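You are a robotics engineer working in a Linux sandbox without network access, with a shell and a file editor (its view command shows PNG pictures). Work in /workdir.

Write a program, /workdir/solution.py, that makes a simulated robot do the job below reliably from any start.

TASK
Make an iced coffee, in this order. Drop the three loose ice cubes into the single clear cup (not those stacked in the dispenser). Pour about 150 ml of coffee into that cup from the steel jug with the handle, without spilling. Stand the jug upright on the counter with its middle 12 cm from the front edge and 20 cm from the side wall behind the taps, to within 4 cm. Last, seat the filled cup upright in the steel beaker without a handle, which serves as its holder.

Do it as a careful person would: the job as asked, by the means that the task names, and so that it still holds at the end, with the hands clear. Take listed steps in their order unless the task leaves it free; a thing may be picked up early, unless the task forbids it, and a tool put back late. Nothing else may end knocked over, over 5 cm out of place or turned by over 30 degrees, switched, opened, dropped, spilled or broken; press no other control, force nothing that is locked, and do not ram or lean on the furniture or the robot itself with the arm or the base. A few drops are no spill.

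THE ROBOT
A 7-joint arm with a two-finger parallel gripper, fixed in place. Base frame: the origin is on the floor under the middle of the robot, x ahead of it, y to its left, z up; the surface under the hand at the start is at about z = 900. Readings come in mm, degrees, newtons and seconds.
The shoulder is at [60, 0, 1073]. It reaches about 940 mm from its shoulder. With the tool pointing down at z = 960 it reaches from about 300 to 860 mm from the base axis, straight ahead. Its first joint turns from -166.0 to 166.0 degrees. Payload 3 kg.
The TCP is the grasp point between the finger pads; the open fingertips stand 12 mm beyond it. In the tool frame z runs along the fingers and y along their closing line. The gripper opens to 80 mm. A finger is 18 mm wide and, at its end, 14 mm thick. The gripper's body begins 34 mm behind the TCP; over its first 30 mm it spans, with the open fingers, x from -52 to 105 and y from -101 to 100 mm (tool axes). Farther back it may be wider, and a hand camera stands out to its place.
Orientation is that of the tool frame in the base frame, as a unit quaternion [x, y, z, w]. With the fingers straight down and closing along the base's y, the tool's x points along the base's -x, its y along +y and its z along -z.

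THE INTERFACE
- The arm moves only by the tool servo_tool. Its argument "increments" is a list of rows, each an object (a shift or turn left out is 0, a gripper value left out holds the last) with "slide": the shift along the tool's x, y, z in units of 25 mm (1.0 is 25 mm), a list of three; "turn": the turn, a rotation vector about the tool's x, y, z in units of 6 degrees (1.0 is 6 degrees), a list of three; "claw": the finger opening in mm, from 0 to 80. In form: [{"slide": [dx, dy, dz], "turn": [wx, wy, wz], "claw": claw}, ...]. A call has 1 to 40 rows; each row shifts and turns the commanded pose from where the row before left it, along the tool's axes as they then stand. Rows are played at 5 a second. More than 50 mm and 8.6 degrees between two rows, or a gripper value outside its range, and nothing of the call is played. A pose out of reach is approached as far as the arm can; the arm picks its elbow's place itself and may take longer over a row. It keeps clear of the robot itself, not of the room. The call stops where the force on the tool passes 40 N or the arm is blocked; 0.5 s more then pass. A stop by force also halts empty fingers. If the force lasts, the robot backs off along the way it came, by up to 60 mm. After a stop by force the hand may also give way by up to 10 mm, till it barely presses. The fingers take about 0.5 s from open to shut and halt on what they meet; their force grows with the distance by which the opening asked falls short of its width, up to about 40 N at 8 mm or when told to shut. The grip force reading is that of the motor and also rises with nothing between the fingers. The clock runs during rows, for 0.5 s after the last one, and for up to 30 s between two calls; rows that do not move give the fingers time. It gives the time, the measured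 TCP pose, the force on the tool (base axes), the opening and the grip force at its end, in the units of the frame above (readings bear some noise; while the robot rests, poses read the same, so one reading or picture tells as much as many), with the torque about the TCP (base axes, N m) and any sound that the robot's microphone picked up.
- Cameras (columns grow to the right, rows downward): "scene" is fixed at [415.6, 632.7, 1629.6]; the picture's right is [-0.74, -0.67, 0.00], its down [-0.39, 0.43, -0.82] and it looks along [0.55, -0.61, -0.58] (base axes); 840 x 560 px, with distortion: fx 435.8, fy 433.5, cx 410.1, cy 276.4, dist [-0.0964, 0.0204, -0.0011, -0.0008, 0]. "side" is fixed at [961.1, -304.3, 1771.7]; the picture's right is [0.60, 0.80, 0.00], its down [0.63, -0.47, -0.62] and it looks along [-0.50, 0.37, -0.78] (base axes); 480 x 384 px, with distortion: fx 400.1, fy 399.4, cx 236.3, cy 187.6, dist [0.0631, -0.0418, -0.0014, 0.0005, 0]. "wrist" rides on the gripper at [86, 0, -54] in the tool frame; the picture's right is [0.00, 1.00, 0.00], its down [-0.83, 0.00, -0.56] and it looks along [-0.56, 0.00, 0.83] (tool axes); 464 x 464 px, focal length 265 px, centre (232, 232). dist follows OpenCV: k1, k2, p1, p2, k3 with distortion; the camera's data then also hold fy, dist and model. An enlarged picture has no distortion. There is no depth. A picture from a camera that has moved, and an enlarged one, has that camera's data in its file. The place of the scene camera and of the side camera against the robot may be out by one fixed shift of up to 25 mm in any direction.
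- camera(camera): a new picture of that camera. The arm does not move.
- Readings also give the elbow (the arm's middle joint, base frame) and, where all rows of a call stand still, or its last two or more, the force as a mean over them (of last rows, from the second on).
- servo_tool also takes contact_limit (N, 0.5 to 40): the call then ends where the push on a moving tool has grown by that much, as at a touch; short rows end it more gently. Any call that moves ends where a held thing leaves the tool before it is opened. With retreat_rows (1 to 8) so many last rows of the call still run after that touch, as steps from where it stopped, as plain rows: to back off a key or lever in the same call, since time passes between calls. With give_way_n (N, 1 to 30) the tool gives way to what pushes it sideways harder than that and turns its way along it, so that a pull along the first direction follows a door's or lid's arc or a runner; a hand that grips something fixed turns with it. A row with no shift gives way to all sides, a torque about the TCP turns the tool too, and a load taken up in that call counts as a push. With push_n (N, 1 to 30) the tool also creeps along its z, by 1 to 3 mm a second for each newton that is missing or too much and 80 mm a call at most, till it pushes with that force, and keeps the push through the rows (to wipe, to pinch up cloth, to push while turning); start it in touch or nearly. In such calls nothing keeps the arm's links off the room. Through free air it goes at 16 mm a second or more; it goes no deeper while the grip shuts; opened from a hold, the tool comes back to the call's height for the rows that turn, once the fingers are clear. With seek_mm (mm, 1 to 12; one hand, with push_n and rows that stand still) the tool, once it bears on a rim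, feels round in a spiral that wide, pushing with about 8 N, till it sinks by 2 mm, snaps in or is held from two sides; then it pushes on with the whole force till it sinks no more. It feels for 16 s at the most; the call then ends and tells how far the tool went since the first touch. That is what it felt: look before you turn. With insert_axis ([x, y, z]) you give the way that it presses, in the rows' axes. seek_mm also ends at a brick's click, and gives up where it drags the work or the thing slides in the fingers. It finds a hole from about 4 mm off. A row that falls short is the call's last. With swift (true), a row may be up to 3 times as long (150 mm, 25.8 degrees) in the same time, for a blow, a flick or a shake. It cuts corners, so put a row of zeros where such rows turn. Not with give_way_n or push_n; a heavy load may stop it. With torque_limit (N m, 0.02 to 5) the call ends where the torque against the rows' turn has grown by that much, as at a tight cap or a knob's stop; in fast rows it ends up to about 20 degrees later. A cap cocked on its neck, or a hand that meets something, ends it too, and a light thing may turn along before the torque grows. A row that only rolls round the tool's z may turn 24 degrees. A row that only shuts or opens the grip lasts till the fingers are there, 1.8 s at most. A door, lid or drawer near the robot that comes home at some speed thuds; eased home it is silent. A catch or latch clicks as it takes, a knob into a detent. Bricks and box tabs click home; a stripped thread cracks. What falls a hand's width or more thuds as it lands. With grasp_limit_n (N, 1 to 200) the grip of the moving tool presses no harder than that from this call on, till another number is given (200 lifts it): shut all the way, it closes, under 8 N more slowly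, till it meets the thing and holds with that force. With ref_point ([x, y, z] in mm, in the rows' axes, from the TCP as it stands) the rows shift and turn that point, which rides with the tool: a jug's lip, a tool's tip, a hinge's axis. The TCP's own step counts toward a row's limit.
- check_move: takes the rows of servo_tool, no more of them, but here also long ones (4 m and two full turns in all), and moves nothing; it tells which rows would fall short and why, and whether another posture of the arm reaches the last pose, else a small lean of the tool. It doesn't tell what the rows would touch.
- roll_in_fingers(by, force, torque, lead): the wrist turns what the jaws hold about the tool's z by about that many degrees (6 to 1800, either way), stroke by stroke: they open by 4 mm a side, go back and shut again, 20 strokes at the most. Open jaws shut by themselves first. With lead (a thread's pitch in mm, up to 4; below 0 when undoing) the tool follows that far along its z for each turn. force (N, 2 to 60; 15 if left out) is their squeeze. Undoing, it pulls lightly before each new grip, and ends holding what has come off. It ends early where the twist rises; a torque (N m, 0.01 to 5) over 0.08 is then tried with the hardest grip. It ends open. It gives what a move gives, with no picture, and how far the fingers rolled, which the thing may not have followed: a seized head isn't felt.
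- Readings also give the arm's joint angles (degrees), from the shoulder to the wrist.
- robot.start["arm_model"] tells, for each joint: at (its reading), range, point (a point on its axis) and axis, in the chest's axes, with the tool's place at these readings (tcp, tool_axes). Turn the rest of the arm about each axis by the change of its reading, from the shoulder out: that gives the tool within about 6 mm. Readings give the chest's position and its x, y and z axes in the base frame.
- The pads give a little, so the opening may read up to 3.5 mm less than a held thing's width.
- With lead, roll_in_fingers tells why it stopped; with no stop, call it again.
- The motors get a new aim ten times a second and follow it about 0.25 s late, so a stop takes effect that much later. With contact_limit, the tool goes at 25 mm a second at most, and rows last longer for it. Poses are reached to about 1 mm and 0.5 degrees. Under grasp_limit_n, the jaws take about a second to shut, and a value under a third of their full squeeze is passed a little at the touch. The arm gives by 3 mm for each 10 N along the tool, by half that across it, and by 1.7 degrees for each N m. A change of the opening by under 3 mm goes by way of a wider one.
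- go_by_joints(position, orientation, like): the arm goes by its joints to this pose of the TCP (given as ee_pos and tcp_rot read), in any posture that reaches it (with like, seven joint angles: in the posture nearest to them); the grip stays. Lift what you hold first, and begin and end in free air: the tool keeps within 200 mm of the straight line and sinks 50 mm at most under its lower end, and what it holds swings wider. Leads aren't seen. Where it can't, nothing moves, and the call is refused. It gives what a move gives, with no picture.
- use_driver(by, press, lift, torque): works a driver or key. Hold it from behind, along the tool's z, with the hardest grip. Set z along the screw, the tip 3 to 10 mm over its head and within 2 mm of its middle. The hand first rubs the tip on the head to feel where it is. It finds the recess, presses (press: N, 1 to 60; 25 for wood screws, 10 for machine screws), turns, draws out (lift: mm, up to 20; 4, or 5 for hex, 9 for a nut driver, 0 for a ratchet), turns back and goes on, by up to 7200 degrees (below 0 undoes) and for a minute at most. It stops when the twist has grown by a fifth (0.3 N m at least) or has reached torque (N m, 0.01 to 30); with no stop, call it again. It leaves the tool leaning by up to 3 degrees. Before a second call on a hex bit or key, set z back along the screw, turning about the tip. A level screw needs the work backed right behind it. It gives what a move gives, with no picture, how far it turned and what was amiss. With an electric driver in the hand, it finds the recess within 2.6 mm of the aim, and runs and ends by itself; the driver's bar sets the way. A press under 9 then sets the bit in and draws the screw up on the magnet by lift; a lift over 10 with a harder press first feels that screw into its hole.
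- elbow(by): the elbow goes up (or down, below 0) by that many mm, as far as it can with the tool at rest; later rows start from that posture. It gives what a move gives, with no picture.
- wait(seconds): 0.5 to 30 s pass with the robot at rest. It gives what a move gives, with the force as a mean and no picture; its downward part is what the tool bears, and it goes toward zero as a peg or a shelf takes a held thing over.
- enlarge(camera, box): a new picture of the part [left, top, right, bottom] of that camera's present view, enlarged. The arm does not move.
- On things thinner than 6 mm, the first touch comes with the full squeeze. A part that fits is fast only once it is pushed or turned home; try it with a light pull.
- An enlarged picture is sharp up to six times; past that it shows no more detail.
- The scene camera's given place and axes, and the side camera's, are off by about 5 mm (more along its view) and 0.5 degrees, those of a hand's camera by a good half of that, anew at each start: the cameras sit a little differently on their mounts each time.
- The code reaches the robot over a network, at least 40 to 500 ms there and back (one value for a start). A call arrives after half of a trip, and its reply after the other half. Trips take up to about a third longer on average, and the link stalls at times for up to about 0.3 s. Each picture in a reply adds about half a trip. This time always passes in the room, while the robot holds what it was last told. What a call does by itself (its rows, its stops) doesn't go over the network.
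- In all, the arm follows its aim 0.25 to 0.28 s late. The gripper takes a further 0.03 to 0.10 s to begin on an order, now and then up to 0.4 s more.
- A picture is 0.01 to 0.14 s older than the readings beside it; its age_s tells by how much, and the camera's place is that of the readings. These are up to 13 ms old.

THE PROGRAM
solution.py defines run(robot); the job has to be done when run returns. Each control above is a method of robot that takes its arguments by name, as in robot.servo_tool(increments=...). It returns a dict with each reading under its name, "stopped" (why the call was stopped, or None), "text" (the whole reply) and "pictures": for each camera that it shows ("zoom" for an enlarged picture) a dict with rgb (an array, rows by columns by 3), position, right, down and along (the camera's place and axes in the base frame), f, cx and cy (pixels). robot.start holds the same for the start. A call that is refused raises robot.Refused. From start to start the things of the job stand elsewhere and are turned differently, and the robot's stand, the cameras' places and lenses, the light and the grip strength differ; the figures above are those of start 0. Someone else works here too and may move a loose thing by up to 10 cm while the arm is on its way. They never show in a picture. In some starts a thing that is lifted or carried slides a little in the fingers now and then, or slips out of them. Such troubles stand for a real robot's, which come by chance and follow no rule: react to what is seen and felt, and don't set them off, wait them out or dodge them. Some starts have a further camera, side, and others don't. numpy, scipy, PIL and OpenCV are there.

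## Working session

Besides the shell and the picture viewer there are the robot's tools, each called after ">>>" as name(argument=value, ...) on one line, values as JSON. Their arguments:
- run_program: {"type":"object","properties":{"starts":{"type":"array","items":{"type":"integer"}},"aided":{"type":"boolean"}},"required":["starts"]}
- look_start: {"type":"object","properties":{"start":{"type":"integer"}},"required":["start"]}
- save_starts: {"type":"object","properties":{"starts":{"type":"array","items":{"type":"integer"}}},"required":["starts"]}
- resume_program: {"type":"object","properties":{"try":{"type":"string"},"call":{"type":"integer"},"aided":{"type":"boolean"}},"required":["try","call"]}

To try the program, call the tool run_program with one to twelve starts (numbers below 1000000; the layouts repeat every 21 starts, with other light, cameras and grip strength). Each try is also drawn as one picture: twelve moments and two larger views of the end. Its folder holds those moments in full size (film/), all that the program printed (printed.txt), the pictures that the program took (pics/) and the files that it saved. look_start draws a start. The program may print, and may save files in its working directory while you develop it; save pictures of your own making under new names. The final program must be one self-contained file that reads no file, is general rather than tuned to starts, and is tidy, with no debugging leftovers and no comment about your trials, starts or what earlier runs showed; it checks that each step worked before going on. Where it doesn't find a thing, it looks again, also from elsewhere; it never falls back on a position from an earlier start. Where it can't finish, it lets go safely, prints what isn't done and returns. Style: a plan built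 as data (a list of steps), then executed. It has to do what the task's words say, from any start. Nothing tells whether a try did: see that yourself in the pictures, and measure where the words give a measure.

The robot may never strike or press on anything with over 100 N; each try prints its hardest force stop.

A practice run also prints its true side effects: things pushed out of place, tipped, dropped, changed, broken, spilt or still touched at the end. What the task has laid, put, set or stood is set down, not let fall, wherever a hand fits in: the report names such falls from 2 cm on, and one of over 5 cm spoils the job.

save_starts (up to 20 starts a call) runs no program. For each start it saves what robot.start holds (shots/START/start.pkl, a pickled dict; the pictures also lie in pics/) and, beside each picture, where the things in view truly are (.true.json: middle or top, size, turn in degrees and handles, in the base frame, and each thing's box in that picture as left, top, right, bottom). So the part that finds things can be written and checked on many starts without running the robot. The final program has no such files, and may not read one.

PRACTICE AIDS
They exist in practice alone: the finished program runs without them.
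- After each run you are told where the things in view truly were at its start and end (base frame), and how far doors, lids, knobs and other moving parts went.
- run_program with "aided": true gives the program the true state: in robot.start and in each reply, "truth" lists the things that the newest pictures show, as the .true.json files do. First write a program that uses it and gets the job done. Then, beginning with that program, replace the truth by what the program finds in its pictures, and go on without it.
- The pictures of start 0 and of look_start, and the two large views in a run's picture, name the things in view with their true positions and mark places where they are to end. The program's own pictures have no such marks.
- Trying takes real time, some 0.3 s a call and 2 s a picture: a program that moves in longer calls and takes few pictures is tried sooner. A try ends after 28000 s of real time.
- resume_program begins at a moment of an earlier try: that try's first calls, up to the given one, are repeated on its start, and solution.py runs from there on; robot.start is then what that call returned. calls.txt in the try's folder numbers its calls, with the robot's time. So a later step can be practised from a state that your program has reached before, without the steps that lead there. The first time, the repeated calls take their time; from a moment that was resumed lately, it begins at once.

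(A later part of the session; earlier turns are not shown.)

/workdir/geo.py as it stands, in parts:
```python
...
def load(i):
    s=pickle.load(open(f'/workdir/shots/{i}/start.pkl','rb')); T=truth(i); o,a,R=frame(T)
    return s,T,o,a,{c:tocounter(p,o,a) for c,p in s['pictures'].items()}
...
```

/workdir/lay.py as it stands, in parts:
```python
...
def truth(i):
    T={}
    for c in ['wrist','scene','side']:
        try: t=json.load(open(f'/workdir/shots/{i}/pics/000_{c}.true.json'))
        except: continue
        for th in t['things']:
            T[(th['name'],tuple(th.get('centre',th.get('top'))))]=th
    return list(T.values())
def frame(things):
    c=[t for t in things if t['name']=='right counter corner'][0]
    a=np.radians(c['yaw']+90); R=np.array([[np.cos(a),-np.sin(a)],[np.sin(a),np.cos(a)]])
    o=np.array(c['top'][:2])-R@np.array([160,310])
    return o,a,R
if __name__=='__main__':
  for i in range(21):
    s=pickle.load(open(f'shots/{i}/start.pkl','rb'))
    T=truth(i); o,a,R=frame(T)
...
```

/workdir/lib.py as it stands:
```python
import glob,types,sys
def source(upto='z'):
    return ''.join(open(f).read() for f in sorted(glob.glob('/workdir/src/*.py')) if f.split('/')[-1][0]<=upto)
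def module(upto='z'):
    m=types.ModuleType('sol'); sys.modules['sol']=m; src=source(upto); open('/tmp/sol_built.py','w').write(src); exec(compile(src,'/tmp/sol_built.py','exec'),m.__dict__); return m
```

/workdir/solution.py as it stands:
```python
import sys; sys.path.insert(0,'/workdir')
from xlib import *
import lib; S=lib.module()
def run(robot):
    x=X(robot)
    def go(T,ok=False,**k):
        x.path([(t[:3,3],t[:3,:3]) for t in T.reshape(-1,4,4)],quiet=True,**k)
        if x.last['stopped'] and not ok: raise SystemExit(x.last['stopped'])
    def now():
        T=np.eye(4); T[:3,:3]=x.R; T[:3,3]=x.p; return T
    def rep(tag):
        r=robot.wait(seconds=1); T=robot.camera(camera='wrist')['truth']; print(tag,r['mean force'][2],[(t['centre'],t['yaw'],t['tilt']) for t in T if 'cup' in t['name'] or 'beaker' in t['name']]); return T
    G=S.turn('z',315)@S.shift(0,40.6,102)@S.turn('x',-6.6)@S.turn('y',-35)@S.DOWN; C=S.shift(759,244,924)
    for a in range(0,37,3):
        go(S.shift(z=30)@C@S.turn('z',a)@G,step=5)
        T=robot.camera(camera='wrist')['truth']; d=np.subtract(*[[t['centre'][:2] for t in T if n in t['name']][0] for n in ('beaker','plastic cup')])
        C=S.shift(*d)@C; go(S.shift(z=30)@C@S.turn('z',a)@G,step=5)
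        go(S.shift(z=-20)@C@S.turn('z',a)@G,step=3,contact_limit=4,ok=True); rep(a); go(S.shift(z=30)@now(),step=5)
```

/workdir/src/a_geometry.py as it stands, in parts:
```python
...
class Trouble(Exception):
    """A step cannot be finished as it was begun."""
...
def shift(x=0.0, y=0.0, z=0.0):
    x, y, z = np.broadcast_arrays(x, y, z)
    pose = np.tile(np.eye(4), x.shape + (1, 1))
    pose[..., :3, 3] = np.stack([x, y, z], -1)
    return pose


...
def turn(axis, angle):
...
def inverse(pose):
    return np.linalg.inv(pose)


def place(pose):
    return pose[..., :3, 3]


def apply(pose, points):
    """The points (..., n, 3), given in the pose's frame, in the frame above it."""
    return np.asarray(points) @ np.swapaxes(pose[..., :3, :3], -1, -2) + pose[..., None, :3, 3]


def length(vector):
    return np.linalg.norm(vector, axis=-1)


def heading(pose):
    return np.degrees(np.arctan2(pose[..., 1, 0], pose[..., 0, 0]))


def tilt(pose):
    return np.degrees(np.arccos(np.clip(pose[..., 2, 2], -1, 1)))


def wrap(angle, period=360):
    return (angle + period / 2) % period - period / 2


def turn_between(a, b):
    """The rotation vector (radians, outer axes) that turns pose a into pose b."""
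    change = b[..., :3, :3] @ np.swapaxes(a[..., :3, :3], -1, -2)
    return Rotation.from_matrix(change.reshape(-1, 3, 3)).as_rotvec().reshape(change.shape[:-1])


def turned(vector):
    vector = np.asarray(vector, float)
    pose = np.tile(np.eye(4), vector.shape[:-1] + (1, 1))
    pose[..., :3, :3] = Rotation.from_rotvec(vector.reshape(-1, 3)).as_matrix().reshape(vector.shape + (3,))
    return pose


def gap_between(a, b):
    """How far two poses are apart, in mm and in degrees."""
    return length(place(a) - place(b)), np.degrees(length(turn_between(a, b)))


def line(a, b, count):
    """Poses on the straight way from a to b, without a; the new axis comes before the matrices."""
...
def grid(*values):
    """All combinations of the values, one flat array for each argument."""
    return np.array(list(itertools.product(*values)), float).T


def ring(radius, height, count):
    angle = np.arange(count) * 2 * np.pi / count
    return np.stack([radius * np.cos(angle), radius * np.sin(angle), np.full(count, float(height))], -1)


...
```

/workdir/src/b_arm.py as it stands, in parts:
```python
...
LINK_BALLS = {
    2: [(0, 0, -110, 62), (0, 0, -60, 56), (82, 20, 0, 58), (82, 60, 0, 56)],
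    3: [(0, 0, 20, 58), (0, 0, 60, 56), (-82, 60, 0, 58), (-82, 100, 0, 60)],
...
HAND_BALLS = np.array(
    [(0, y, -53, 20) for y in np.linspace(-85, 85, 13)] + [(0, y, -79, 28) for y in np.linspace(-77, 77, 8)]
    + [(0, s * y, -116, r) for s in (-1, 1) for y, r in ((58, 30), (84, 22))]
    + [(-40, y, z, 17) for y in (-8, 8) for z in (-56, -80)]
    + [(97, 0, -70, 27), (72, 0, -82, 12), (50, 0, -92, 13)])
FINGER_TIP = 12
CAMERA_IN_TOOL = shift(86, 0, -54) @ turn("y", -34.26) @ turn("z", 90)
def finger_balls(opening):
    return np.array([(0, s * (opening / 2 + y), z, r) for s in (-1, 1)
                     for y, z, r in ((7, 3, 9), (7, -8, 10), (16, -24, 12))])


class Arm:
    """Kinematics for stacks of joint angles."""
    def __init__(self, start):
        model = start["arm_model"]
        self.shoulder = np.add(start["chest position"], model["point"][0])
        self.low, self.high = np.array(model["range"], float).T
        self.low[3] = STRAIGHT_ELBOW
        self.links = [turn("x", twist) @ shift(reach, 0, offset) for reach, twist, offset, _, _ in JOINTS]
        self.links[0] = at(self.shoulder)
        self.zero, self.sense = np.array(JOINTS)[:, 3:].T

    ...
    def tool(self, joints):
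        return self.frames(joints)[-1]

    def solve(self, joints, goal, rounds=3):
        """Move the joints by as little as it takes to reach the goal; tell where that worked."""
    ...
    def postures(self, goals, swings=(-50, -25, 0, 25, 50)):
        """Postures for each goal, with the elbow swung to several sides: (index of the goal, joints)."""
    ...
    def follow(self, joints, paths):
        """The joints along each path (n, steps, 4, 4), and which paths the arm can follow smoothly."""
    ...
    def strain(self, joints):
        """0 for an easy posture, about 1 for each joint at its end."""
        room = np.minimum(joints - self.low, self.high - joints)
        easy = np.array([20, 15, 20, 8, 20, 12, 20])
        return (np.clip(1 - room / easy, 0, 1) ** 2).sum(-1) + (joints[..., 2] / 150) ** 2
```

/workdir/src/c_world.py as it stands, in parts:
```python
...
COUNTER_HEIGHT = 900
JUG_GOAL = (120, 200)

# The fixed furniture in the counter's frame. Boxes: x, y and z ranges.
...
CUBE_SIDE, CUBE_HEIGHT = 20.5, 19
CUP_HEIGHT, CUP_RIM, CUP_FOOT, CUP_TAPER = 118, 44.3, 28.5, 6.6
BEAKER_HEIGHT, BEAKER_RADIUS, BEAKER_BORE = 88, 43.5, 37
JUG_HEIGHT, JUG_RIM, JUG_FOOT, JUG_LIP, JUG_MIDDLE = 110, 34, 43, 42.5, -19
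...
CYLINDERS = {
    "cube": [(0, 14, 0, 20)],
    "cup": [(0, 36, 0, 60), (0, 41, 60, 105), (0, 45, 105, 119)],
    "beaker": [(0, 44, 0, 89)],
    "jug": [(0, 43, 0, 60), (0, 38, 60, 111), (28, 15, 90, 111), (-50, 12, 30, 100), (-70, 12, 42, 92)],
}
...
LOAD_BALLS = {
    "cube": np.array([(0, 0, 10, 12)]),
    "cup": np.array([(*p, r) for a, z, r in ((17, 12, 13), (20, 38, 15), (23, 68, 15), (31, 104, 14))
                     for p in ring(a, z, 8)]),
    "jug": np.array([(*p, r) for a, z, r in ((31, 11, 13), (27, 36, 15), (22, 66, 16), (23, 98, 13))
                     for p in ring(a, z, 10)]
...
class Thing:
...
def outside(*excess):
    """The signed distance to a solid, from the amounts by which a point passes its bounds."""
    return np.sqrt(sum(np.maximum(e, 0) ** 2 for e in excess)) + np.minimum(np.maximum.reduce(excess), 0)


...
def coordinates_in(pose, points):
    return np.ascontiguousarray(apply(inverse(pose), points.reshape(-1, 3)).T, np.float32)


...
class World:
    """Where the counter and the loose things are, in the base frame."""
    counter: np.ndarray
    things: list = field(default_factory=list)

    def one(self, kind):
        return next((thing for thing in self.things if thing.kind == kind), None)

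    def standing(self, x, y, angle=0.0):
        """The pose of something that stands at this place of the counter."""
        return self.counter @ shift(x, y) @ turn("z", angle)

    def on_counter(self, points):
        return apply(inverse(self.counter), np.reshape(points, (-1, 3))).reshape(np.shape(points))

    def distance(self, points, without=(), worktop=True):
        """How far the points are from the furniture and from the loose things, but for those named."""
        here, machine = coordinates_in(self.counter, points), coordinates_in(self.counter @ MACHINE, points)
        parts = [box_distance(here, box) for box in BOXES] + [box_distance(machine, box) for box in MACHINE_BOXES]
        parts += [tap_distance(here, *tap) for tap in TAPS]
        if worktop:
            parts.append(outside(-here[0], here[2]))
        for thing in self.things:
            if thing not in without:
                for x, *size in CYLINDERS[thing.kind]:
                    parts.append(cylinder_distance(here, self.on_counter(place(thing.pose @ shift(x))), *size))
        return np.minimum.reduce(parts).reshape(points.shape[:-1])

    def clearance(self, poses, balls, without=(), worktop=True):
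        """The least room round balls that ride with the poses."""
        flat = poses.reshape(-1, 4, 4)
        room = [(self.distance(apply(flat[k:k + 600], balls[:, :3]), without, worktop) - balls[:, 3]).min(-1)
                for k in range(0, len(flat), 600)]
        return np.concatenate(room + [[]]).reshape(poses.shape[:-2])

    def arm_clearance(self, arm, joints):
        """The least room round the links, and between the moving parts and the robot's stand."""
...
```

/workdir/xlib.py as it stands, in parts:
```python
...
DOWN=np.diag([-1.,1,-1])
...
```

```bash
cd /workdir; python3 - <<'E'
import re
p='src/b_arm.py'; s=open(p).read()
s=s.replace("2: [(0, 0, -110, 62), (0, 0, -60, 56), (82, 20, 0, 58), (82, 60, 0, 56)],","2: [(0, 0, -160, 62), (0, 0, -110, 62), (0, 0, -60, 58), (20, 10, -15, 58), (82, 20, 0, 58), (82, 60, 0, 56)],")
s=s.replace("easy = np.array([20, 15, 20, 8, 20, 12, 20])","easy = np.array([25, 20, 25, 18, 25, 15, 25])")
open(p,'w').write(s)
p='src/c_world.py'; s=open(p).read()
s=s.replace('''    things: list = field(default_factory=list)
''','''    things: list = field(default_factory=list)
    unseen: float = 0.0  # up to this height there may be things whose place isn't known
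''').replace("parts.append(outside(-here[0], here[2]))","parts.append(outside(-here[0], here[2] - self.unseen))")
s=s.replace("JUG_GOAL = (120, 200)\n","TALLEST = 120\n")
s=s.replace("BEAKER_HEIGHT, BEAKER_RADIUS, BEAKER_BORE = 88, 43.5, 37","BEAKER_HEIGHT, BEAKER_RADIUS, BEAKER_BORE, BEAKER_SEAT = 88, 43.5, 37, 26")
open(p,'w').write(s)
E
cat > src/d_view.py <<'E'


# ---------------------------------------------------------------- pictures

WRIST_SIZE, WRIST_FOCUS = 464, 265.4
PALM_ROW = 420


@dataclass
class View:
    """A camera's pose (x right, y down, z ahead), its lens, its picture and the pixels that are free of the hand."""
    pose: np.ndarray
    focus: tuple = (WRIST_FOCUS, WRIST_FOCUS)
    centre: tuple = (WRIST_SIZE / 2, WRIST_SIZE / 2)
    distortion: tuple = (0, 0, 0, 0, 0)
    rgb: np.ndarray = None
    free: np.ndarray = None

    @classmethod
    def of(cls, picture):
        pose = np.eye(4)
        pose[:3] = np.transpose([picture[key] for key in ("right", "down", "along", "position")])
        return cls(pose, (picture["f"], picture.get("fy", picture["f"])), (picture["cx"], picture["cy"]),
                   tuple(picture.get("dist", cls.distortion)), picture["rgb"],
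                   np.ones(picture["rgb"].shape[:2], bool))

    def project(self, points):
        """The columns and rows at which the points show; far outside the picture for those behind it."""
        x, y, z = coordinates_in(self.pose, points)
        ahead = z > 0.7 * np.hypot(x, y)
        z = np.where(ahead, z, np.inf)
        x, y = x / z, y / z
        if any(self.distortion):
            k1, k2, p1, p2, k3 = self.distortion
            square = x * x + y * y
            gain = 1 + square * (k1 + square * (k2 + square * k3))
            x, y = (x * gain + 2 * p1 * x * y + p2 * (square + 2 * x * x),
                    y * gain + 2 * p2 * x * y + p1 * (square + 2 * y * y))
        return [np.where(ahead, value * focus + centre, -1e4).astype(np.float32).reshape(points.shape[:-1])
                for value, focus, centre in zip((x, y), self.focus, self.centre)]

    def shows(self, points):
        return sample(self.free.astype(np.float32), *self.project(points)) > 0.9


def sample(image, columns, rows):
    """The image's values between its pixels, and zero outside it."""
    count, width = columns.size, 1024
    maps = [np.pad(part.ravel(), (0, -count % width + width)).reshape(-1, width) for part in (columns, rows)]
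    values = cv2.remap(image, *maps, cv2.INTER_LINEAR)
    return values.reshape(-1, *image.shape[2:])[:count].reshape(columns.shape + image.shape[2:])


def free_pixels(balls):
    """The part of the hand camera's picture that neither the palm nor the balls (in the tool's frame) hide."""
    columns, rows = np.meshgrid(*[(np.arange(0, WRIST_SIZE, 4) - WRIST_SIZE / 2 + 1.5) / WRIST_FOCUS] * 2)
    rays = np.stack([columns, rows, np.ones_like(rows)], -1)
    middles = apply(inverse(CAMERA_IN_TOOL), balls[:, :3])
    along = np.maximum(rays / length(rays)[..., None] @ middles.T, 0)
    free = (length(middles) ** 2 - along ** 2 > balls[:, 3] ** 2).all(-1).repeat(4, 0).repeat(4, 1)
    free[PALM_ROW:] = False
    return free
E
cat > src/f_motion.py <<'E'


# ---------------------------------------------------------------- moving

# The longest shift and turn of one row.
SWIFT, STEADY, SLOW, FEELING = (32, 8), (18, 5), (10, 2.5), (3, 1.5)
# The room that the links, the hand, the fingers and a load need at the least.
LEAST_ROOM = np.array([20, 9, 1, 2])[:, None, None]
ROUTE_STEPS = 24


@dataclass
class Ways:
    """Ways to do one thing: the tool's key poses for each (ways, keys, 4, 4), and what speaks against each."""
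    keys: np.ndarray
    cost: np.ndarray
    opening: float
    load: np.ndarray = None  # balls in the tool's frame
    touches: tuple = ()      # the things that the hand or its load is meant to reach
    split: int = 4           # checks between two keys

    def paths(self, chosen):
        keys = self.keys[chosen]
        between = line(keys[:, :-1], keys[:, 1:], self.split) if keys.shape[1] > 1 else keys[:, :0]
        return np.concatenate([keys[:, :1], between.reshape(len(keys), -1, 4, 4)], 1)


def reading_pose(reading):
    return at(reading["ee_pos"]) @ turned(Rotation.from_quat(reading["tcp_rot"]).as_rotvec())


def eased_chunks(keys, pace):
    """Poses a row apart along the keys, in chunks that fit one call and begin and end gently."""
    distance, angle = gap_between(keys[:-1], keys[1:])
    marks = np.concatenate([[0], np.cumsum(np.maximum(distance / pace[0], angle / pace[1]) + 1e-6)])
    chunks = int(np.ceil(marks[-1] / 36))
    size = marks[-1] / chunks
    rows = np.arange(int(np.ceil(size)) + (3 if size > 1 else 0))
    speed = np.minimum(np.minimum(rows + 1, len(rows) - rows) / 4, 1)
    for chunk in range(chunks):
        position = np.interp(size * (chunk + np.cumsum(speed) / speed.sum()), marks, np.arange(len(keys)))
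        index = np.minimum(position.astype(int), len(keys) - 2)
        share = (position - index)[:, None]
        poses = turned(turn_between(keys[index], keys[index + 1]) * share) @ keys[index]
        poses[:, :3, 3] = place(keys[index]) * (1 - share) + place(keys[index + 1]) * share
        yield poses


class Driver:
    """Moves the arm along paths that it has tried in its model first, and keeps the latest readings."""

    def __init__(self, robot, world):
        self.robot, self.world, self.arm = robot, world, Arm(robot.start)
        self.random = np.random.default_rng(0)
        self.note(robot.start)

    def note(self, reading):
        self.pose, self.joints = reading_pose(reading), np.array(reading["joint angles"], float)
        self.opening = reading["opening"]
        return reading

    def play(self, keys, pace, **options):
        """Pass through the key poses. Gives the reason if the arm was stopped."""
        for poses in eased_chunks(np.concatenate([self.pose[None], np.reshape(keys, (-1, 4, 4))]), pace):
            steps = inverse(np.concatenate([self.pose[None], poses[:-1]])) @ poses
            turns = np.degrees(turn_between(np.eye(4), steps))
            rows = [{"slide": (s / 25).tolist(), "turn": (t / 6).tolist()} for s, t in zip(place(steps), turns)]
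            stopped = self.note(self.robot.servo_tool(increments=rows, **options))["stopped"]
            distance, angle = gap_between(self.pose, poses[-1])
            if stopped or distance > 12 or angle > 4:
                return stopped or "the arm fell short"
        return None

    def move(self, keys, pace, **options):
        stopped = self.play(keys, pace, **options)
        if stopped:
            raise Trouble(stopped)

    def set_opening(self, width, **options):
        if options or abs(width - self.opening) > 3:
            self.note(self.robot.servo_tool(increments=[{"claw": width}], **options))

    def weigh(self, seconds):
        """What the tool bears, in newtons."""
        return -self.note(self.robot.wait(seconds=seconds))["mean force"][2]

    def margins(self, joints, poses, ways, near):
        """The room to spare round each part (parts, paths, steps); near the work, what is to be touched is left out."""
        world, touches = self.world, ways.touches if near else ()
        rooms = [world.arm_clearance(self.arm, joints), world.clearance(poses, HAND_BALLS, touches),
                 world.clearance(poses, finger_balls(ways.opening), touches, worktop=not near)]
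        rooms.append(np.full_like(rooms[0], 99) if ways.load is None
                     else world.clearance(poses, ways.load, touches, worktop=not near))
        return np.array(rooms) - LEAST_ROOM

    def judge(self, joints, ways, chosen):
        """The cost of the chosen ways when they are begun at these joints; infinite where they can't be done."""
        cost = np.full(len(chosen), np.inf)
        if len(chosen):
            paths = ways.paths(chosen)
            trail, smooth = self.arm.follow(joints, paths)
            least = self.margins(trail[smooth], paths[smooth], ways, near=True).min(-1)
            cost[smooth] = np.where(least.min(0) < 0, np.inf, 3 * np.exp(-least / 12).sum(0)
                                    + 2 * self.arm.strain(trail[smooth]).max(-1))
        return cost + ways.cost[chosen]

    def rate(self, ways, effort=0.0):
        """The least cost of each way in any posture; effort weighs how far the joints have to go to get there."""
        chosen, joints = self.arm.postures(ways.keys[:, 0], swings=(-35, 0, 35))
        cost = np.full(len(ways.keys), np.inf)
        np.minimum.at(cost, chosen, self.judge(joints, ways, chosen) + effort * length(joints - self.joints))
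        return cost

    def routes(self, goal, count):
        """Random arcs from here to the goal. They turn either way round, and keep a load as upright as it is."""
        share = np.linspace(0, 1, ROUTE_STEPS + 1)[None, 1:, None]
        span = length(place(goal) - place(self.pose))
        boldness = self.random.uniform(0, 1, (count, 1, 1))
        bend = self.random.normal(size=(2, count, 1, 3)) * (40 + 0.3 * span) + self.random.uniform(
            0, 1, (2, count, 1, 1)) * [0, 0, 200 + 0.6 * span]
        first, last = place(self.pose), place(goal)
        second, third = first + bend[0] * boldness, last + bend[1] * boldness
        x, y, z, w = Rotation.from_rotvec(turn_between(self.pose, goal)).as_quat()
        twist = wrap(2 * np.degrees(np.arctan2(z, w)))
        rest = turn_between(turn("z", twist) @ self.pose, goal) @ turn("z", twist)[:3, :3]
        twist = twist - 360 * np.sign(twist) * (self.random.uniform(size=(count, 1)) < abs(twist) / 400)
        early, late = self.random.uniform(0, 0.4, (2, count, 1, 1)) * boldness
        done = np.clip((share - early) / (1 - early - late), 0, 1)
        poses = turn("z", twist * done[..., 0]) @ turned(rest * done) @ self.pose
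        poses[..., :3, 3] = ((1 - share) ** 3 * first + 3 * (1 - share) ** 2 * share * second
                             + 3 * (1 - share) * share ** 2 * third + share ** 3 * last)
        return poses

    def best_route(self, ways, way, count):
        """The best of some routes to the beginning of one way: (cost, poses)."""
        routes = self.routes(ways.keys[way, 0], count)
        trail, smooth = self.arm.follow(self.joints, routes)
        trail, routes = trail[smooth], routes[smooth]
        if not len(routes):
            return np.inf, None
        margins = self.margins(trail, routes, ways, near=False)
        here = self.margins(self.joints[None, None], self.pose[None, None], ways, near=False)
        needed = np.minimum(np.minimum(here, np.maximum(margins[..., -1:], 0)) - 3, 12)
        stride = length(np.diff(place(routes), axis=1, prepend=np.tile(place(self.pose), (len(routes), 1, 1))))
        lowest = np.array([(0, 0, FINGER_TIP)]) if ways.load is None else ways.load[:, :3]
        height = apply(routes, lowest)[..., 2].min(-1) - COUNTER_HEIGHT
        cost = (4 * np.exp(-margins / 25).sum(0).mean(-1) + 2 * np.exp(-margins.min(-1) / 12).sum(0)
                + (stride * np.clip(1 - height / (TALLEST + 25), 0, 1)).sum(-1) / 60 + stride.sum(-1) / 600
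                + self.arm.strain(trail).max(-1) * 2 + np.abs(np.diff(trail, axis=1)).max(-1).sum(-1) / 300)
        cost[(margins < needed).any((0, 2))] = np.inf
        best = np.argsort(cost)[:12]
        cost = cost[best] + self.judge(trail[best, -1], ways, np.full(len(best), way))
        return cost.min(), routes[best[cost.argmin()]]

    def travel(self, ways, pace=SWIFT):
        """Go to the beginning of the best way that can be got to, and tell which one that is."""
        rating = self.rate(ways, effort=1 / 160)
        order = [way for way in np.argsort(rating) if np.isfinite(rating[way])]
        for tried, count in ((order[:3], 50), (order[:10], 150)):
            found = [(*self.best_route(ways, way, count), way) for way in tried]
            cost, route, way = min(found, key=lambda option: option[0], default=(np.inf, None, None))
            if np.isfinite(cost):
                self.move(route, pace)
                return way
        raise Trouble("no clear way leads there")
E
```

```text
(no output)
```

```bash
cd /workdir; python3 - <<'E'
p='src/f_motion.py'; s=open(p).read()
s=s.replace('''rest = turn_between(turn("z", twist) @ self.pose, goal) @ turn("z", twist)[:3, :3]''','''rest = turn_between(self.pose, turn("z", -twist) @ goal)''')
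open(p,'w').write(s)
E
cat > src/g_ways.py <<'E'


# ---------------------------------------------------------------- ways to look, grip, pour and set down
# A grip is the tool's pose in the frame of the thing that it holds.

@dataclass
class Handling:
    opening: float  # of the fingers, before the grip and after it
    squeeze: float
    widths: tuple   # the openings that show it to be held
    lift: float


HANDLING = {"cube": Handling(42, 15, (14, 30), 100), "jug": Handling(46, 200, (10, 20), 45),
            "cup": Handling(28, 200, (1, 7), 45)}
STANDOFF = 100
POUR_FROM, POUR_LIMIT = 38, 82


def cube_grips():
    face, skew, lean, side = grid(range(0, 360, 90), (-18, 0, 18), range(-40, 41, 20), (-10, 0, 10))
    grips = turn("z", face + skew) @ turn("y", lean) @ turn("x", side) @ DOWN
    tips = np.transpose(grid((-9, 9), np.multiply((-1, 1), HANDLING["cube"].opening / 2 + 14), (FINGER_TIP,)))
    grips[:, :3, 3] = -4 * grips[:, :3, 2]
    grips[:, 2, 3] += 3 - apply(grips, tips)[..., 2].min(-1)
    return grips, 0.6 * (skew / 18) ** 2 + (lean / 30) ** 2 + (side / 10) ** 2


def jug_grips():
    """Across the top of the handle."""
    lean, flip = grid(range(-20, 41, 10), (0, 180))
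    return shift(-58, 0, 92) @ turn("y", -lean) @ DOWN @ turn("z", flip), ((lean - 15) / 35) ** 2


def cup_grips():
    """On the wall just under the rim, well above the drink."""
    side, lean, flip = grid(range(0, 360, 15), range(-45, 46, 15), (0, 180))
    depth = 14 - np.abs(lean) / 15
    on_wall = shift(0, CUP_WALL, CUP_HEIGHT) @ turn("x", -CUP_TAPER) @ shift(z=-depth)
    return turn("z", side) @ on_wall @ turn("y", lean) @ DOWN @ turn("z", flip), (lean / 35) ** 2


GRIPS = {"cube": cube_grips, "jug": jug_grips, "cup": cup_grips}


def carried(kind, grip):
    """The balls that cover a held thing, in the tool's frame."""
    balls = LOAD_BALLS[kind]
    return np.column_stack([apply(inverse(grip), balls[:, :3]), balls[:, 3]])


def ways_to_take(thing, grips, cost):
    there = thing.pose @ grips
    before = there @ shift(z=-STANDOFF) if thing.kind == "cube" else shift(z=STANDOFF) @ there
    return Ways(np.stack([before, there], 1), cost, HANDLING[thing.kind].opening, touches=(thing,))


def ways_to_drop(cup, load):
    side, lean = grid(range(0, 360, 20), range(-45, 46, 15))
    there = cup.pose @ shift(z=CUP_HEIGHT + 2) @ turn("z", side) @ turn("y", lean) @ DOWN
    return Ways(np.stack([there @ shift(z=-70), there], 1), (lean / 30) ** 2, 30, load, (cup,))


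def pouring(angle):
    """The jug's pose at this tilt, in a frame at the cup's foot: its lip low over the cup, its belly clear."""
    behind = np.interp(angle, (0, POUR_FROM), (78, 13))
    above = 11 + 31 / np.tan(np.radians(np.maximum(angle, POUR_FROM)))
    return shift(-behind, 0, CUP_HEIGHT + above) @ turn("y", angle) @ shift(-JUG_LIP, 0, -JUG_HEIGHT)


def ways_to_pour(cup, grip):
    sides = turn("z", np.arange(0, 360, 10))[:, None]
    keys = cup.pose @ sides @ pouring(np.array([0, POUR_FROM / 2, POUR_FROM, 50, 64, POUR_LIMIT - 4])) @ grip
    return Ways(keys, np.zeros(len(keys)), 15, carried("jug", grip), split=2)


def ways_to_set(kind, grip, poses, height, touches=()):
    """Straight down from this height to one of the poses, and up again with open fingers."""
    keys = np.stack([shift(z=height) @ poses, poses, shift(z=STANDOFF) @ poses], 1) @ grip
    return Ways(keys, np.zeros(len(keys)), HANDLING[kind].opening, carried(kind, grip), touches, split=3)


def ways_to_stand(world, goal, grip):
    """The goal comes to lie between the middle of the jug's body and that of the whole jug."""
    return ways_to_set("jug", grip, world.standing(*goal, np.arange(0, 360, 15)) @ shift(-JUG_MIDDLE / 2), 50)


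def ways_to_seat(beaker, grip):
    seats = beaker.pose @ shift(z=BEAKER_SEAT) @ turn("z", np.arange(0, 360, 10))
    return ways_to_set("cup", grip, seats, BEAKER_HEIGHT - BEAKER_SEAT + 25, (beaker,))


def viewpoints(point, distance):
    """Tool poses from which the hand camera has the point a little above the middle of its picture."""
    slant, side, roll = grid((0, 15, 30, 45), range(0, 360, 45), range(0, 360, 30))
    slant, side, roll = [values[(slant > 0) | (side == 0)] for values in (slant, side, roll)]
    sight = at(point) @ turn("z", side) @ turn("y", slant) @ DOWN @ turn("z", roll) @ shift(z=-distance)
    return sight @ turn("x", -14) @ inverse(CAMERA_IN_TOOL), (slant / 30) ** 2


def viewpoints_with(point, grip):
    """Tool poses round the point that keep the load upright and above everything."""
    side, x, y, z = grid(range(0, 360, 30), range(-150, 151, 75), range(-150, 151, 75), (135, 190))
    poses = shift(point[0], point[1], COUNTER_HEIGHT + z) @ turn("z", side) @ shift(x, y) @ grip
    sight = place(poses @ CAMERA_IN_TOOL) - point
    slant = np.degrees(np.arccos(sight[:, 2] / length(sight)))
    return poses, (slant / 30) ** 2 + (z - 135) / 100
E
sed -i 's/^CUP_HEIGHT, CUP_RIM, CUP_FOOT, CUP_TAPER = .*/CUP_HEIGHT, CUP_RIM, CUP_WALL, CUP_FOOT, CUP_TAPER = 118, 44.3, 42.2, 28.5, 6.6/' src/c_world.py
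cat > src/h_job.py <<'E'


# ---------------------------------------------------------------- the job

SURVEY_SPOTS = [(170, 440), (160, 200), (400, 420), (560, 470), (520, 700), (330, 560)]
HEIGHTS = {"cube": CUBE_HEIGHT, "cup": CUP_HEIGHT, "jug": JUG_HEIGHT, "beaker": BEAKER_HEIGHT}
ML_PER_NEWTON, ML_PER_DEGREE = 102, 9.5


class Job:
    """The steps of the job. Each may be begun anew after a trouble, and goes on from what is already done."""

    def __init__(self, robot):
        self.robot = robot
        self.world = World(None, unseen=TALLEST)
        self.driver = Driver(robot, self.world)
        self.mount = np.eye(4)
        self.survey_views = []
        self.held = self.grip = None
        self.way_out = []
        self.full_weight, self.poured = None, 0.0

    # ------------------------------------------------------------ looking

    def load(self):
        return None if self.held is None else carried(self.held.kind, self.grip)

    def free_of_hand(self):
        balls = finger_balls(self.driver.opening)
        return free_pixels(balls if self.held is None else np.concatenate([balls, self.load()]))

    def picture(self):
        view = View.of(self.robot.camera(camera="wrist")["pictures"]["wrist"])
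        view.pose, view.free = view.pose @ self.mount, self.free_of_hand()
        return view

    def look_at(self, point, distance, radius, earlier=()):
        """A picture that shows the circle round the point, taken from elsewhere than the earlier ones."""
        upright = self.held is not None and self.held.kind != "cube"
        poses, cost = viewpoints_with(point, self.grip) if upright else viewpoints(point, distance)
        cameras = poses @ CAMERA_IN_TOOL
        circles = apply(inverse(cameras), point + np.concatenate([ring(radius, 0, 12), ring(radius / 2, 0, 4)]))
        cost = cost + 8 * (1 - View(np.eye(4), free=self.free_of_hand()).shows(circles).mean(-1))
        for view in earlier:
            cost = cost + 3 * np.exp(-(length(place(cameras) - place(view.pose)) / 110) ** 2)
        best = np.argsort(cost)[:240]
        self.driver.travel(Ways(poses[best, None], cost[best], self.driver.opening, self.load()), self.pace())
        return self.picture()

    def survey(self, cubes):
        """Find the counter, then the loose things on it."""
        world = self.world
        if world.counter is None:
            world.counter = guess_counter([View.of(picture) for picture in self.robot.start["pictures"].values()])
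        for spot in SURVEY_SPOTS:
            self.survey_views.append(self.look_at(place(world.standing(*spot)), 400, 110, self.survey_views))
        world.counter = fit_counter(self.survey_views, world.counter)
        world.things = []
        for kind, count in (("beaker", 1), ("jug", 1), ("cup", 1), ("cube", cubes)):
            found = search(self.survey_views, world, kind)[:count]
            if len(found) < count:
                raise Trouble(f"a {kind} isn't to be seen")
            world.things += [Thing(kind, pose) for pose in found]
        world.unseen = 0

    def confirm(self, thing):
        """Correct the thing's place by a picture from here. Gives how far it was out, or None if it isn't there."""
        pose = fit_thing(self.picture(), self.world, thing)
        if pose is None:
            return None
        error, thing.pose = length(place(pose) - place(thing.pose)), pose
        return error

    def find_again(self, thing):
        """Look for a thing from several sides, first round the place where it was."""
        world, views = self.world, []
        around = place(thing.pose) * (1, 1, 0) + (0, 0, COUNTER_HEIGHT + HEIGHTS[thing.kind] / 2)
        world.unseen = TALLEST
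        for points in ([around] * 3, [place(world.standing(*spot)) for spot in SURVEY_SPOTS]):
            for point in points:
                views.append(self.look_at(point, 370, 120, views))
            found = search(views, world, thing.kind, without=thing)
            if found:
                thing.pose, world.unseen = found[0], 0
                return
        raise Trouble(f"the {thing.kind} isn't to be seen")

    def inspect(self, thing):
        """Measure a thing from close by, and find it again if it has been moved."""
        for _ in range(3):
            self.look_at(place(thing.pose @ shift(z=HEIGHTS[thing.kind])), 210, 60)
            if self.confirm(thing) is not None:
                return
            self.find_again(thing)
        raise Trouble(f"the {thing.kind} isn't where it seemed to be")

    def expect(self, thing):
        """A last look before the hand closes in."""
        error = self.confirm(thing)
        if error is None or error > 12:
            raise Trouble(f"the {thing.kind} is no longer where it was")

    # ------------------------------------------------------------ holding

    def pace(self):
        return SWIFT if self.held is None or self.held.kind == "cube" else STEADY

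    def holding(self):
        least, most = HANDLING[self.held.kind].widths
        return least < self.driver.opening < most

    def check_hold(self):
        if not self.holding():
            raise Trouble(f"the {self.held.kind} isn't in the fingers")

    def leave(self):
        """Go back out of the narrow place that the hand is in."""
        way_out, self.way_out = self.way_out, []
        if len(way_out):
            self.driver.move(way_out, SLOW if self.pace() == STEADY else STEADY)

    def take(self, thing, prospects=None):
        """Grip a thing and lift it. prospects gives, for each grip, what it will cost in the steps to come."""
        driver, handling = self.driver, HANDLING[thing.kind]
        driver.set_opening(handling.opening)
        self.inspect(thing)
        grips, cost = GRIPS[thing.kind]()
        way = driver.travel(ways_to_take(thing, grips, cost + (prospects(grips) if prospects else 0)))
        self.expect(thing)
        before, there = ways_to_take(thing, grips, cost).keys[way]
        self.way_out = [before]
        driver.move(line(before, there, 4)[[0, 2]], STEADY)
        driver.move(there, FEELING, contact_limit=3.5)
        driver.set_opening(0, grasp_limit_n=handling.squeeze)
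        self.world.things.remove(thing)
        self.held, self.grip = thing, inverse(thing.pose) @ driver.pose
        self.check_hold()
        driver.move(line(there, before, STANDOFF)[handling.lift - 1], SLOW)
        self.way_out = []
        self.check_hold()

    def let_go(self, opening):
        """Open the fingers, and note the thing as standing under the place where it was held."""
        thing, pose = self.held, self.driver.pose @ inverse(self.grip)
        self.driver.set_opening(opening)
        thing.pose = shift(*place(pose)[:2], COUNTER_HEIGHT) @ turn("z", heading(pose))
        self.held = self.grip = None
        return thing

    def set_down(self, ways, way, slack):
        """Lower the held thing until it is borne, no more than slack above its place, and let go of it."""
        driver = self.driver
        above, there, clear = ways.keys[way]
        self.way_out = [above]
        driver.move(above, SLOW)
        touched = driver.play(shift(z=-15) @ there, FEELING, contact_limit=4)
        self.check_hold()
        if not touched or place(driver.pose)[2] > place(there)[2] + slack:
            raise Trouble(f"the {self.held.kind} doesn't come to rest at its place")
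        self.way_out = [clear]
        thing = self.let_go(ways.opening)
        self.world.things.append(thing)
        self.leave()
        return thing

    def recover(self):
        """After a trouble: note a lost load, and get the hand into the clear."""
        if self.held is not None and not self.holding():
            self.world.things.append(self.let_go(HANDLING[self.held.kind].opening))
        self.leave()

    # ------------------------------------------------------------ the steps

    def drop_cube(self):
        driver, cup = self.driver, self.world.one("cup")
        if self.held is None:
            cubes = [thing for thing in self.world.things if thing.kind == "cube"]
            self.take(min(cubes, key=lambda cube: driver.rate(ways_to_take(cube, *cube_grips())).min()))
        self.inspect(cup)
        way = driver.travel(ways_to_drop(cup, self.load()))
        self.expect(cup)
        before, there = ways_to_drop(cup, self.load()).keys[way]
        self.way_out = [before]
        driver.move(line(before, there, 2), SLOW)
        self.check_hold()
        self.let_go(30)
        self.leave()

    def hold_jug(self, goal):
        def prospects(grips):
            cup = self.world.one("cup")
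            return np.array([self.driver.rate(ways_to_pour(cup, grip)).min()
                             + self.driver.rate(ways_to_stand(self.world, goal, grip)).min() for grip in grips])

        if self.held is None:
            self.take(self.world.one("jug"), prospects)

    def pour(self, amount, goal):
        driver, cup = self.driver, self.world.one("cup")
        self.hold_jug(goal)
        if self.full_weight is None:
            self.full_weight = driver.weigh(20)
        self.inspect(cup)
        ways = ways_to_pour(cup, self.grip)
        keys = ways.keys[driver.travel(ways, STEADY)]
        over_cup = keys[0] @ inverse(pouring(0) @ self.grip)
        self.way_out = keys[2::-1]
        driver.move(keys[:3], SLOW)
        angle = POUR_FROM
        while True:
            self.poured = (self.full_weight - driver.weigh(2 if self.poured < amount - 55 else 10)) * ML_PER_NEWTON
            self.check_hold()
            if self.poured > amount - 5 or angle >= POUR_LIMIT:
                break
            angle += min(4, 0.8 * (amount - self.poured) / ML_PER_DEGREE)
            driver.move(over_cup @ pouring(angle) @ self.grip, FEELING)
            self.way_out = over_cup @ pouring(np.linspace(angle, 0, 12)[1:]) @ self.grip
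            driver.weigh(1.5)
        self.leave()
        self.poured = (self.full_weight - driver.weigh(15)) * ML_PER_NEWTON
        print(f"poured {self.poured:.0f} ml")
        if self.poured < amount - 18:
            raise Trouble("too little coffee has been poured")

    def stand_jug(self, goal):
        self.hold_jug(goal)
        ways = ways_to_stand(self.world, goal, self.grip)
        jug = self.set_down(ways, self.driver.travel(ways, STEADY), 25)
        self.inspect(jug)
        if length(self.world.on_counter(place(jug.pose @ shift(JUG_MIDDLE / 2)))[:2] - goal) > 25:
            raise Trouble("the jug stands beside its place")

    def seat_cup(self):
        driver, beaker = self.driver, self.world.one("beaker")

        def prospects(grips):
            kinds = len(grips) // 24
            return np.tile([driver.rate(ways_to_seat(beaker, grip)).min() for grip in grips[:kinds]], 24)

        if self.held is None:
            self.inspect(beaker)
            self.take(self.world.one("cup"), prospects)
        self.inspect(beaker)
        way = driver.travel(ways_to_seat(beaker, self.grip), STEADY)
        self.expect(beaker)
        self.set_down(ways_to_seat(beaker, self.grip), way, 12)

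    def give_up(self):
        pass


# ---------------------------------------------------------------- the plan

@dataclass
class Step:
    what: str
    action: callable
    arguments: tuple = ()


JUG_GOAL, COFFEE_ML, CUBES, ATTEMPTS = (120, 200), 150, 3, 5
PLAN = [
    Step("find the things", Job.survey, (CUBES,)),
    *[Step(f"drop ice cube {number + 1} into the cup", Job.drop_cube) for number in range(CUBES)],
    Step("pour the coffee", Job.pour, (COFFEE_ML, JUG_GOAL)),
    Step("stand the jug at its place", Job.stand_jug, (JUG_GOAL,)),
    Step("seat the cup in the beaker", Job.seat_cup),
]


def carry_out(job, step):
    for attempt in range(ATTEMPTS):
        try:
            if attempt:
                job.recover()
            step.action(job, *step.arguments)
            return True
        except (Trouble, job.robot.Refused) as trouble:
            print(f"{step.what}: {trouble}")
    return False


def run(robot):
    job = Job(robot)
    for number, step in enumerate(PLAN):
        if not carry_out(job, step):
            job.give_up()
            print("not done:", "; ".join(left.what for left in PLAN[number:]))
            return
        print("done:", step.what)
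E
mkdir -p dev; cat > dev/truth_eyes.py <<'E'

# ======== dev only: perception by truth
import pickle,sys,time
NAMES={'ice cube':'cube','plastic cup':'cup','steel milk jug':'jug','steel beaker':'beaker'}
def true_pose(t):
    k=NAMES[t['name']]; c=t['centre']; z=t.get('foot_top_z',[900])[0]
    if k=='jug': return shift(c[0],c[1],z)@turn('z',t['yaw']+180)@shift(19)
    return shift(c[0],c[1],z)@turn('z',t['yaw'])
def true_counter(T):
    c=[t for t in T if t['name']=='right counter corner'][0]
    return shift(*c['top'])@turn('z',c['yaw']+90)@shift(-160,-310)
STATE={}
def guess_counter(views): return true_counter(STATE['robot'].start['truth'])
def fit_counter(views,pose): return pose
def search(views,world,kind,without=None):
    out=[]
    for v in views[::-1]:
        for t in v.truth:
            if NAMES.get(t['name'])==kind and t['foot_top_z'][0]<903 and (kind=='cube' or t['tilt']<10):
                p=true_pose(t)
                if all(length(place(p)-place(q))>12 for q in out+[o.pose for o in world.things if o is not without and o.kind==kind]): out.append(p)
    return out
def fit_thing(view,world,thing):
    for t in view.truth:
        if NAMES.get(t['name'])==thing.kind:
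            p=true_pose(t)
            if length(place(p)-place(thing.pose))<15:
                p[2,3]=thing.pose[2,3]; return p
    print('   not confirmed',thing.kind,place(thing.pose).round(),[t['centre'] for t in view.truth if NAMES.get(t['name'])==thing.kind])
E
cat > dev/log.py <<'E'

# ======== dev only: logging
import pickle,time,sys
NAMES={'ice cube':'cube','plastic cup':'cup','steel milk jug':'jug','steel beaker':'beaker'}
STATE=globals().setdefault('STATE',{}); LOG=[]; MOVES=[]
class Tap:
    def __init__(s,r): s.r=r; s.start=r.start; s.Refused=r.Refused; s.last=r.start; s.n=0
    def __getattr__(s,k):
        def f(**kw):
            s.last=getattr(s.r,k)(**kw); s.n+=1
            if s.last.get('stopped') and 'as much as was asked' not in s.last['stopped']: print('   STOP call',s.n,s.last['stopped'][:110])
            if s.last.get('heard'): MOVES.append(('heard',s.n,s.last['heard']))
            if k=='wait': MOVES.append(('wait',s.n,kw['seconds'],s.last['mean force'],s.last['torque'],s.last['opening']))
            return s.last
        return f
_picture=Job.picture
def picture(self,*a,**k):
    v=_picture(self,*a,**k); r=self.robot.last; v.truth=[t for t in r.get('truth',[]) if t['name'] in NAMES]
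    fr=sys._getframe(1); who=[]
    while fr and len(who)<4: who.append(fr.f_code.co_name); fr=fr.f_back
    if v.rgb is not None:
        LOG.append(dict(n=self.robot.n,who=who,png=cv2.imencode('.png',v.rgb)[1],pose=v.pose@inverse(self.mount),mount=self.mount,focus=v.focus,centre=v.centre,free=np.packbits(v.free),truth=v.truth,tool=self.driver.pose,opening=self.driver.opening,
          held=self.held and self.held.kind,grip=self.grip,things=[(t.kind,t.pose) for t in self.world.things],counter=self.world.counter,time=r['time'],torque=r['torque']))
    return v
Job.picture=picture
_play=Driver.play
def play(self,keys,pace,**o):
    K=np.concatenate([self.pose[None],np.reshape(keys,(-1,4,4))]); P=np.concatenate(list(eased_chunks(K,pace))); Q,ok=self.arm.follow(self.joints,P[None]); q0=self.joints
    s=_play(self,keys,pace,**o); d=np.abs(Q[0,-1]-self.joints).max()
    MOVES.append(('move',self.robot.n,q0,Q[0],self.joints,gap_between(self.pose,K[-1]),s,self.opening))
    if not s and (d>10 or not ok[0]): print('   joints off call',self.robot.n,ok[0],Q[0,-1].round(),self.joints.round())
    return s
Driver.play=play
_run=run
def run(robot):
    r=Tap(robot); STATE['robot']=r; t=time.process_time()
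    try: _run(r)
    finally:
        print('cpu',round(time.process_time()-t),'pictures',len(LOG))
        if LOG: pickle.dump(dict(log=LOG,moves=MOVES,start={k:v for k,v in robot.start.items() if k!='pictures'}),open('log.pkl','wb'))
E
cat > build.py <<'E'
import sys,lib
s=lib.source()+''.join(open(f'dev/{n}.py').read() for n in sys.argv[1:])
open('solution.py','w').write(s); print(len(s.splitlines()),'lines')
E
cat > fake.py <<'E'
import sys,pickle,numpy as np,lib,types,copy,time
from lay import truth
from scipy.spatial.transform import Rotation as Rot
def mod():
    m=types.ModuleType('sol'); sys.modules['sol']=m; src=lib.source()+open('dev/truth_eyes.py').read()+open('dev/log.py').read(); open('/tmp/f.py','w').write(src); exec(compile(src,'/tmp/f.py','exec'),m.__dict__); return m
class Fake:
    class Refused(Exception): pass
    def __init__(s,S,i,jit=0):
        s.S=S; s.start=pickle.load(open(f'shots/{i}/start.pkl','rb')); s.arm=S.Arm(s.start); s.q=np.array(s.start['joint angles'],float); s.T=s.arm.tool(s.q); s.op=80; s.t=0
        T=truth(i); s.start['truth']=T; s.th=[[S.NAMES[t['name']],S.true_pose(t),t['name']] for t in T if t['name'] in S.NAMES]; s.held=None; s.ml=0; s.rooms=[]; s.w=S.World(S.true_counter(T)); s.info=[]
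        rng=np.random.default_rng(jit)
        if jit:
            for t in s.th:
                for _ in range(50):
                    p=S.shift(*rng.uniform(-70,70,2))@t[1]@S.turn('z',rng.uniform(0,360)); s.w.things=[S.Thing(o[0],o[1]) for o in s.th if o is not t]
                    B=np.array([(x,0,20,r) for x,r,_,_ in S.CYLINDERS[t[0]]]); u=s.w.on_counter(S.place(p))
                    if s.w.clearance(p[None],B,worktop=False)[0]>15 and u[0]>(60 if t[0]=='cube' else 85) and np.hypot(*p[:2,3])<max(np.hypot(*t[1][:2,3])+20,880): t[1]=p; break
            s.w.things=[]
    def rep(s,**k):
        S=s.S; tr=[]
        for t in s.th:
            p=s.T@s.g if t is s.held else t[1]; c=S.place(p@S.shift(-19 if t[0]=='jug' else 0))
            tr.append(dict(name=t[2],centre=c,yaw=S.heading(p)+(180 if t[0]=='jug' else 0),tilt=0,foot_top_z=[p[2,3]]))
        return dict(time=s.t,ee_pos=S.place(s.T),tcp_rot=Rot.from_matrix(s.T[:3,:3]).as_quat(),opening=s.op,stopped=None,truth=tr,torque=[0,0,0],**{'joint angles':s.q})|k
    def camera(s,camera):
        c=s.T@s.S.CAMERA_IN_TOOL; r=s.rep(); r['pictures']={'wrist':dict(right=c[:3,0],down=c[:3,1],along=c[:3,2],position=c[:3,3],f=265.4,cx=232,cy=232,rgb=np.zeros((2,2,3),np.uint8))}; return r
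    def wait(s,seconds):
        s.t+=seconds
        if s.held and s.held[0]=='jug': s.ml=max(s.ml,(s.S.tilt(s.T@s.g)-53)*9)
        return s.rep(**{'mean force':[0,0,{'jug':-4.5+s.ml/102,'cup':-1.9,'cube':-.08,None:0}[s.held and s.held[0]]]})
    def servo_tool(s,increments,contact_limit=None,**k):
        S=s.S; assert len(increments)<=40; s.t+=.6; Q=[]; stop=None
        for r in increments:
            s.t+=.2
            if 'claw' in r:
                s.op=r['claw']
                if s.op==0:
                    t=min([t for t in s.th if t[1][2,3]<905],key=lambda t:S.length(S.place(t[1]@S.shift(z=S.HEIGHTS[t[0]]))-S.place(s.T))); s.held=t; s.g=S.inverse(s.T)@t[1]; s.op={'cube':20,'jug':15,'cup':2.3}[t[0]]
                    s.info.append(f"{t[0][:3]}{180-S.tilt(s.T):.0f}")
                elif s.held: s.held[1]=s.T@s.g; s.held=None
                continue
            assert np.linalg.norm(r['slide'])<=2 and np.linalg.norm(r['turn'])*6<=8.6
            s.T=s.T@S.at(np.multiply(r['slide'],25))@S.turned(np.radians(np.multiply(r['turn'],6))); s.q,ok=s.arm.solve(s.q,s.T,4); Q.append(s.q)
            if not ok: s.T=s.arm.tool(s.q); stop='short'; break
            if contact_limit and s.held and (s.T@s.g)[2,3]<{'jug':900,'cup':926}.get(s.held[0],0): stop='as much as was asked'; break
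        if Q:
            Q=np.array(Q); s.w.things=[S.Thing(t[0],t[1]) for t in s.th if t is not s.held and t[1][2,3]<905]
            a=s.w.arm_clearance(s.arm,Q).min(); s.w.things=[]
            s.rooms.append((a,s.w.clearance(s.arm.tool(Q),S.HAND_BALLS).min(),-s.arm.strain(Q).max(),-abs(Q[:,2]).max()))
        return s.rep(stopped=stop)
if __name__=='__main__':
    import io,contextlib
    for a in sys.argv[1:]:
        i,j=(list(map(int,a.split(':')))+[0])[:2]; S=mod(); f=Fake(S,i,j); o=io.StringIO(); S.pickle=types.SimpleNamespace(dump=lambda *a:0)
        with contextlib.redirect_stdout(o): S.run(f)
        L=o.getvalue().splitlines(); print(a,'t',round(f.t),L[-1],'rooms',np.min(f.rooms,0).round(1),' '.join(f.info),[l[:70] for l in L[:-1] if not l.startswith(('done','poured'))][:3],flush=True)
E
OMP_NUM_THREADS=1 timeout 500 python3 fake.py 0
```

```text
0 t 125 cpu 12 pictures 34 rooms [ 37.   23.   -0.2 -58.6] cub0 cub20 cub10 ['pour the coffee: no clear way leads there', 'pour the coffee: no clear way leads there', 'pour the coffee: no clear way leads there']
```

```bash
cd /workdir; python3 - <<'E'
import lib,numpy as np
S=lib.module(); w=S.World(S.shift(-400,-700,900),[S.Thing('cup',S.shift(0,0,900))])
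a=np.array([0,10,19,28,38,44,50,57,64,71,78,82]); P=S.shift(z=900)@S.pouring(a)
print(w.clearance(P,S.LOAD_BALLS['jug'],worktop=False).round(1))
# exact: jug outline vs rim ring
z=np.linspace(0,110,56); r=np.interp(z,[0,85,110],[43,36,42.5]); pts=np.stack([r,0*r,z],-1)
print(np.array([np.hypot(*(S.apply(p,pts)[:,[0,2]]-[-44.3,1018]).T).min() for p in P]).round(1))
for g in S.jug_grips()[0][[0,1,6,7,12,13]]: print(w.clearance(P@g,S.HAND_BALLS).round())
E
```

```text
[34.6 28.8 21.3 15.4 10.8 12.1 11.8 12.4 13.4 14.4 13.5 11.8]
[38.  29.7 22.2 15.5 10.2 11.6 12.8 14.  15.  15.8 16.4 16.6]
[81. 79. 74. 73. 76. 71. 66. 61. 57. 51. 43. 39.]
[ 40.  35.  32.  29.  25.  15.   7.  -1.  -9. -15. -22. -25.]
[ 22.  64. 103. 108. 111. 106. 102.  97.  91.  85.  78.  74.]
[84. 94. 92. 91. 87. 76. 66. 54. 43. 32. 21. 14.]
[  1.  17.  49.  89. 135. 135. 133. 129. 125. 120. 114. 109.]
[ 50.  82. 114. 142. 142. 135. 127. 116. 105.  93.  82.  76.]
```

```bash
cd /workdir; cat > t8.py <<'E'
import fake,numpy as np,types
S=fake.mod(); f=fake.Fake(S,0); r=S.Tap(f); S.STATE['robot']=r; job=S.Job(r)
for st in S.PLAN[:4]: S.carry_out(job,st)
d=job.driver; cup=job.world.one('cup'); jug=job.world.one('jug'); G,c=S.jug_grips()
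print([(t.kind,S.place(t.pose).round()) for t in job.world.things])
print('take',d.rate(S.ways_to_take(jug,G,c)).round(1))
print('pour',np.round([d.rate(S.ways_to_pour(cup,g)).min() for g in G],1))
print('stand',np.round([d.rate(S.ways_to_stand(job.world,(120,200),g)).min() for g in G],1))
job.world.things.remove(jug)
print('pour',np.round([d.rate(S.ways_to_pour(cup,g)).min() for g in G],1))
E
python3 t8.py
```

```text
[('beaker', array([757., 245., 900.])), ('jug', array([393., -19., 900.])), ('cup', array([589.,   3., 900.]))]
take [1.4 1.3 1.4 1.1 1.8 1.4 2.6 2.1 inf inf inf inf inf inf]
pour [inf inf inf inf inf inf inf inf inf inf 4.7 4.5 4.4 2.3]
stand [0.  0.  0.1 0.1 0.1 0.  0.1 0.1 0.1 0.1 0.2 0.2 0.3 0.3]
pour [inf inf inf inf inf inf inf inf inf inf 4.7 4.5 4.4 2.3]
```

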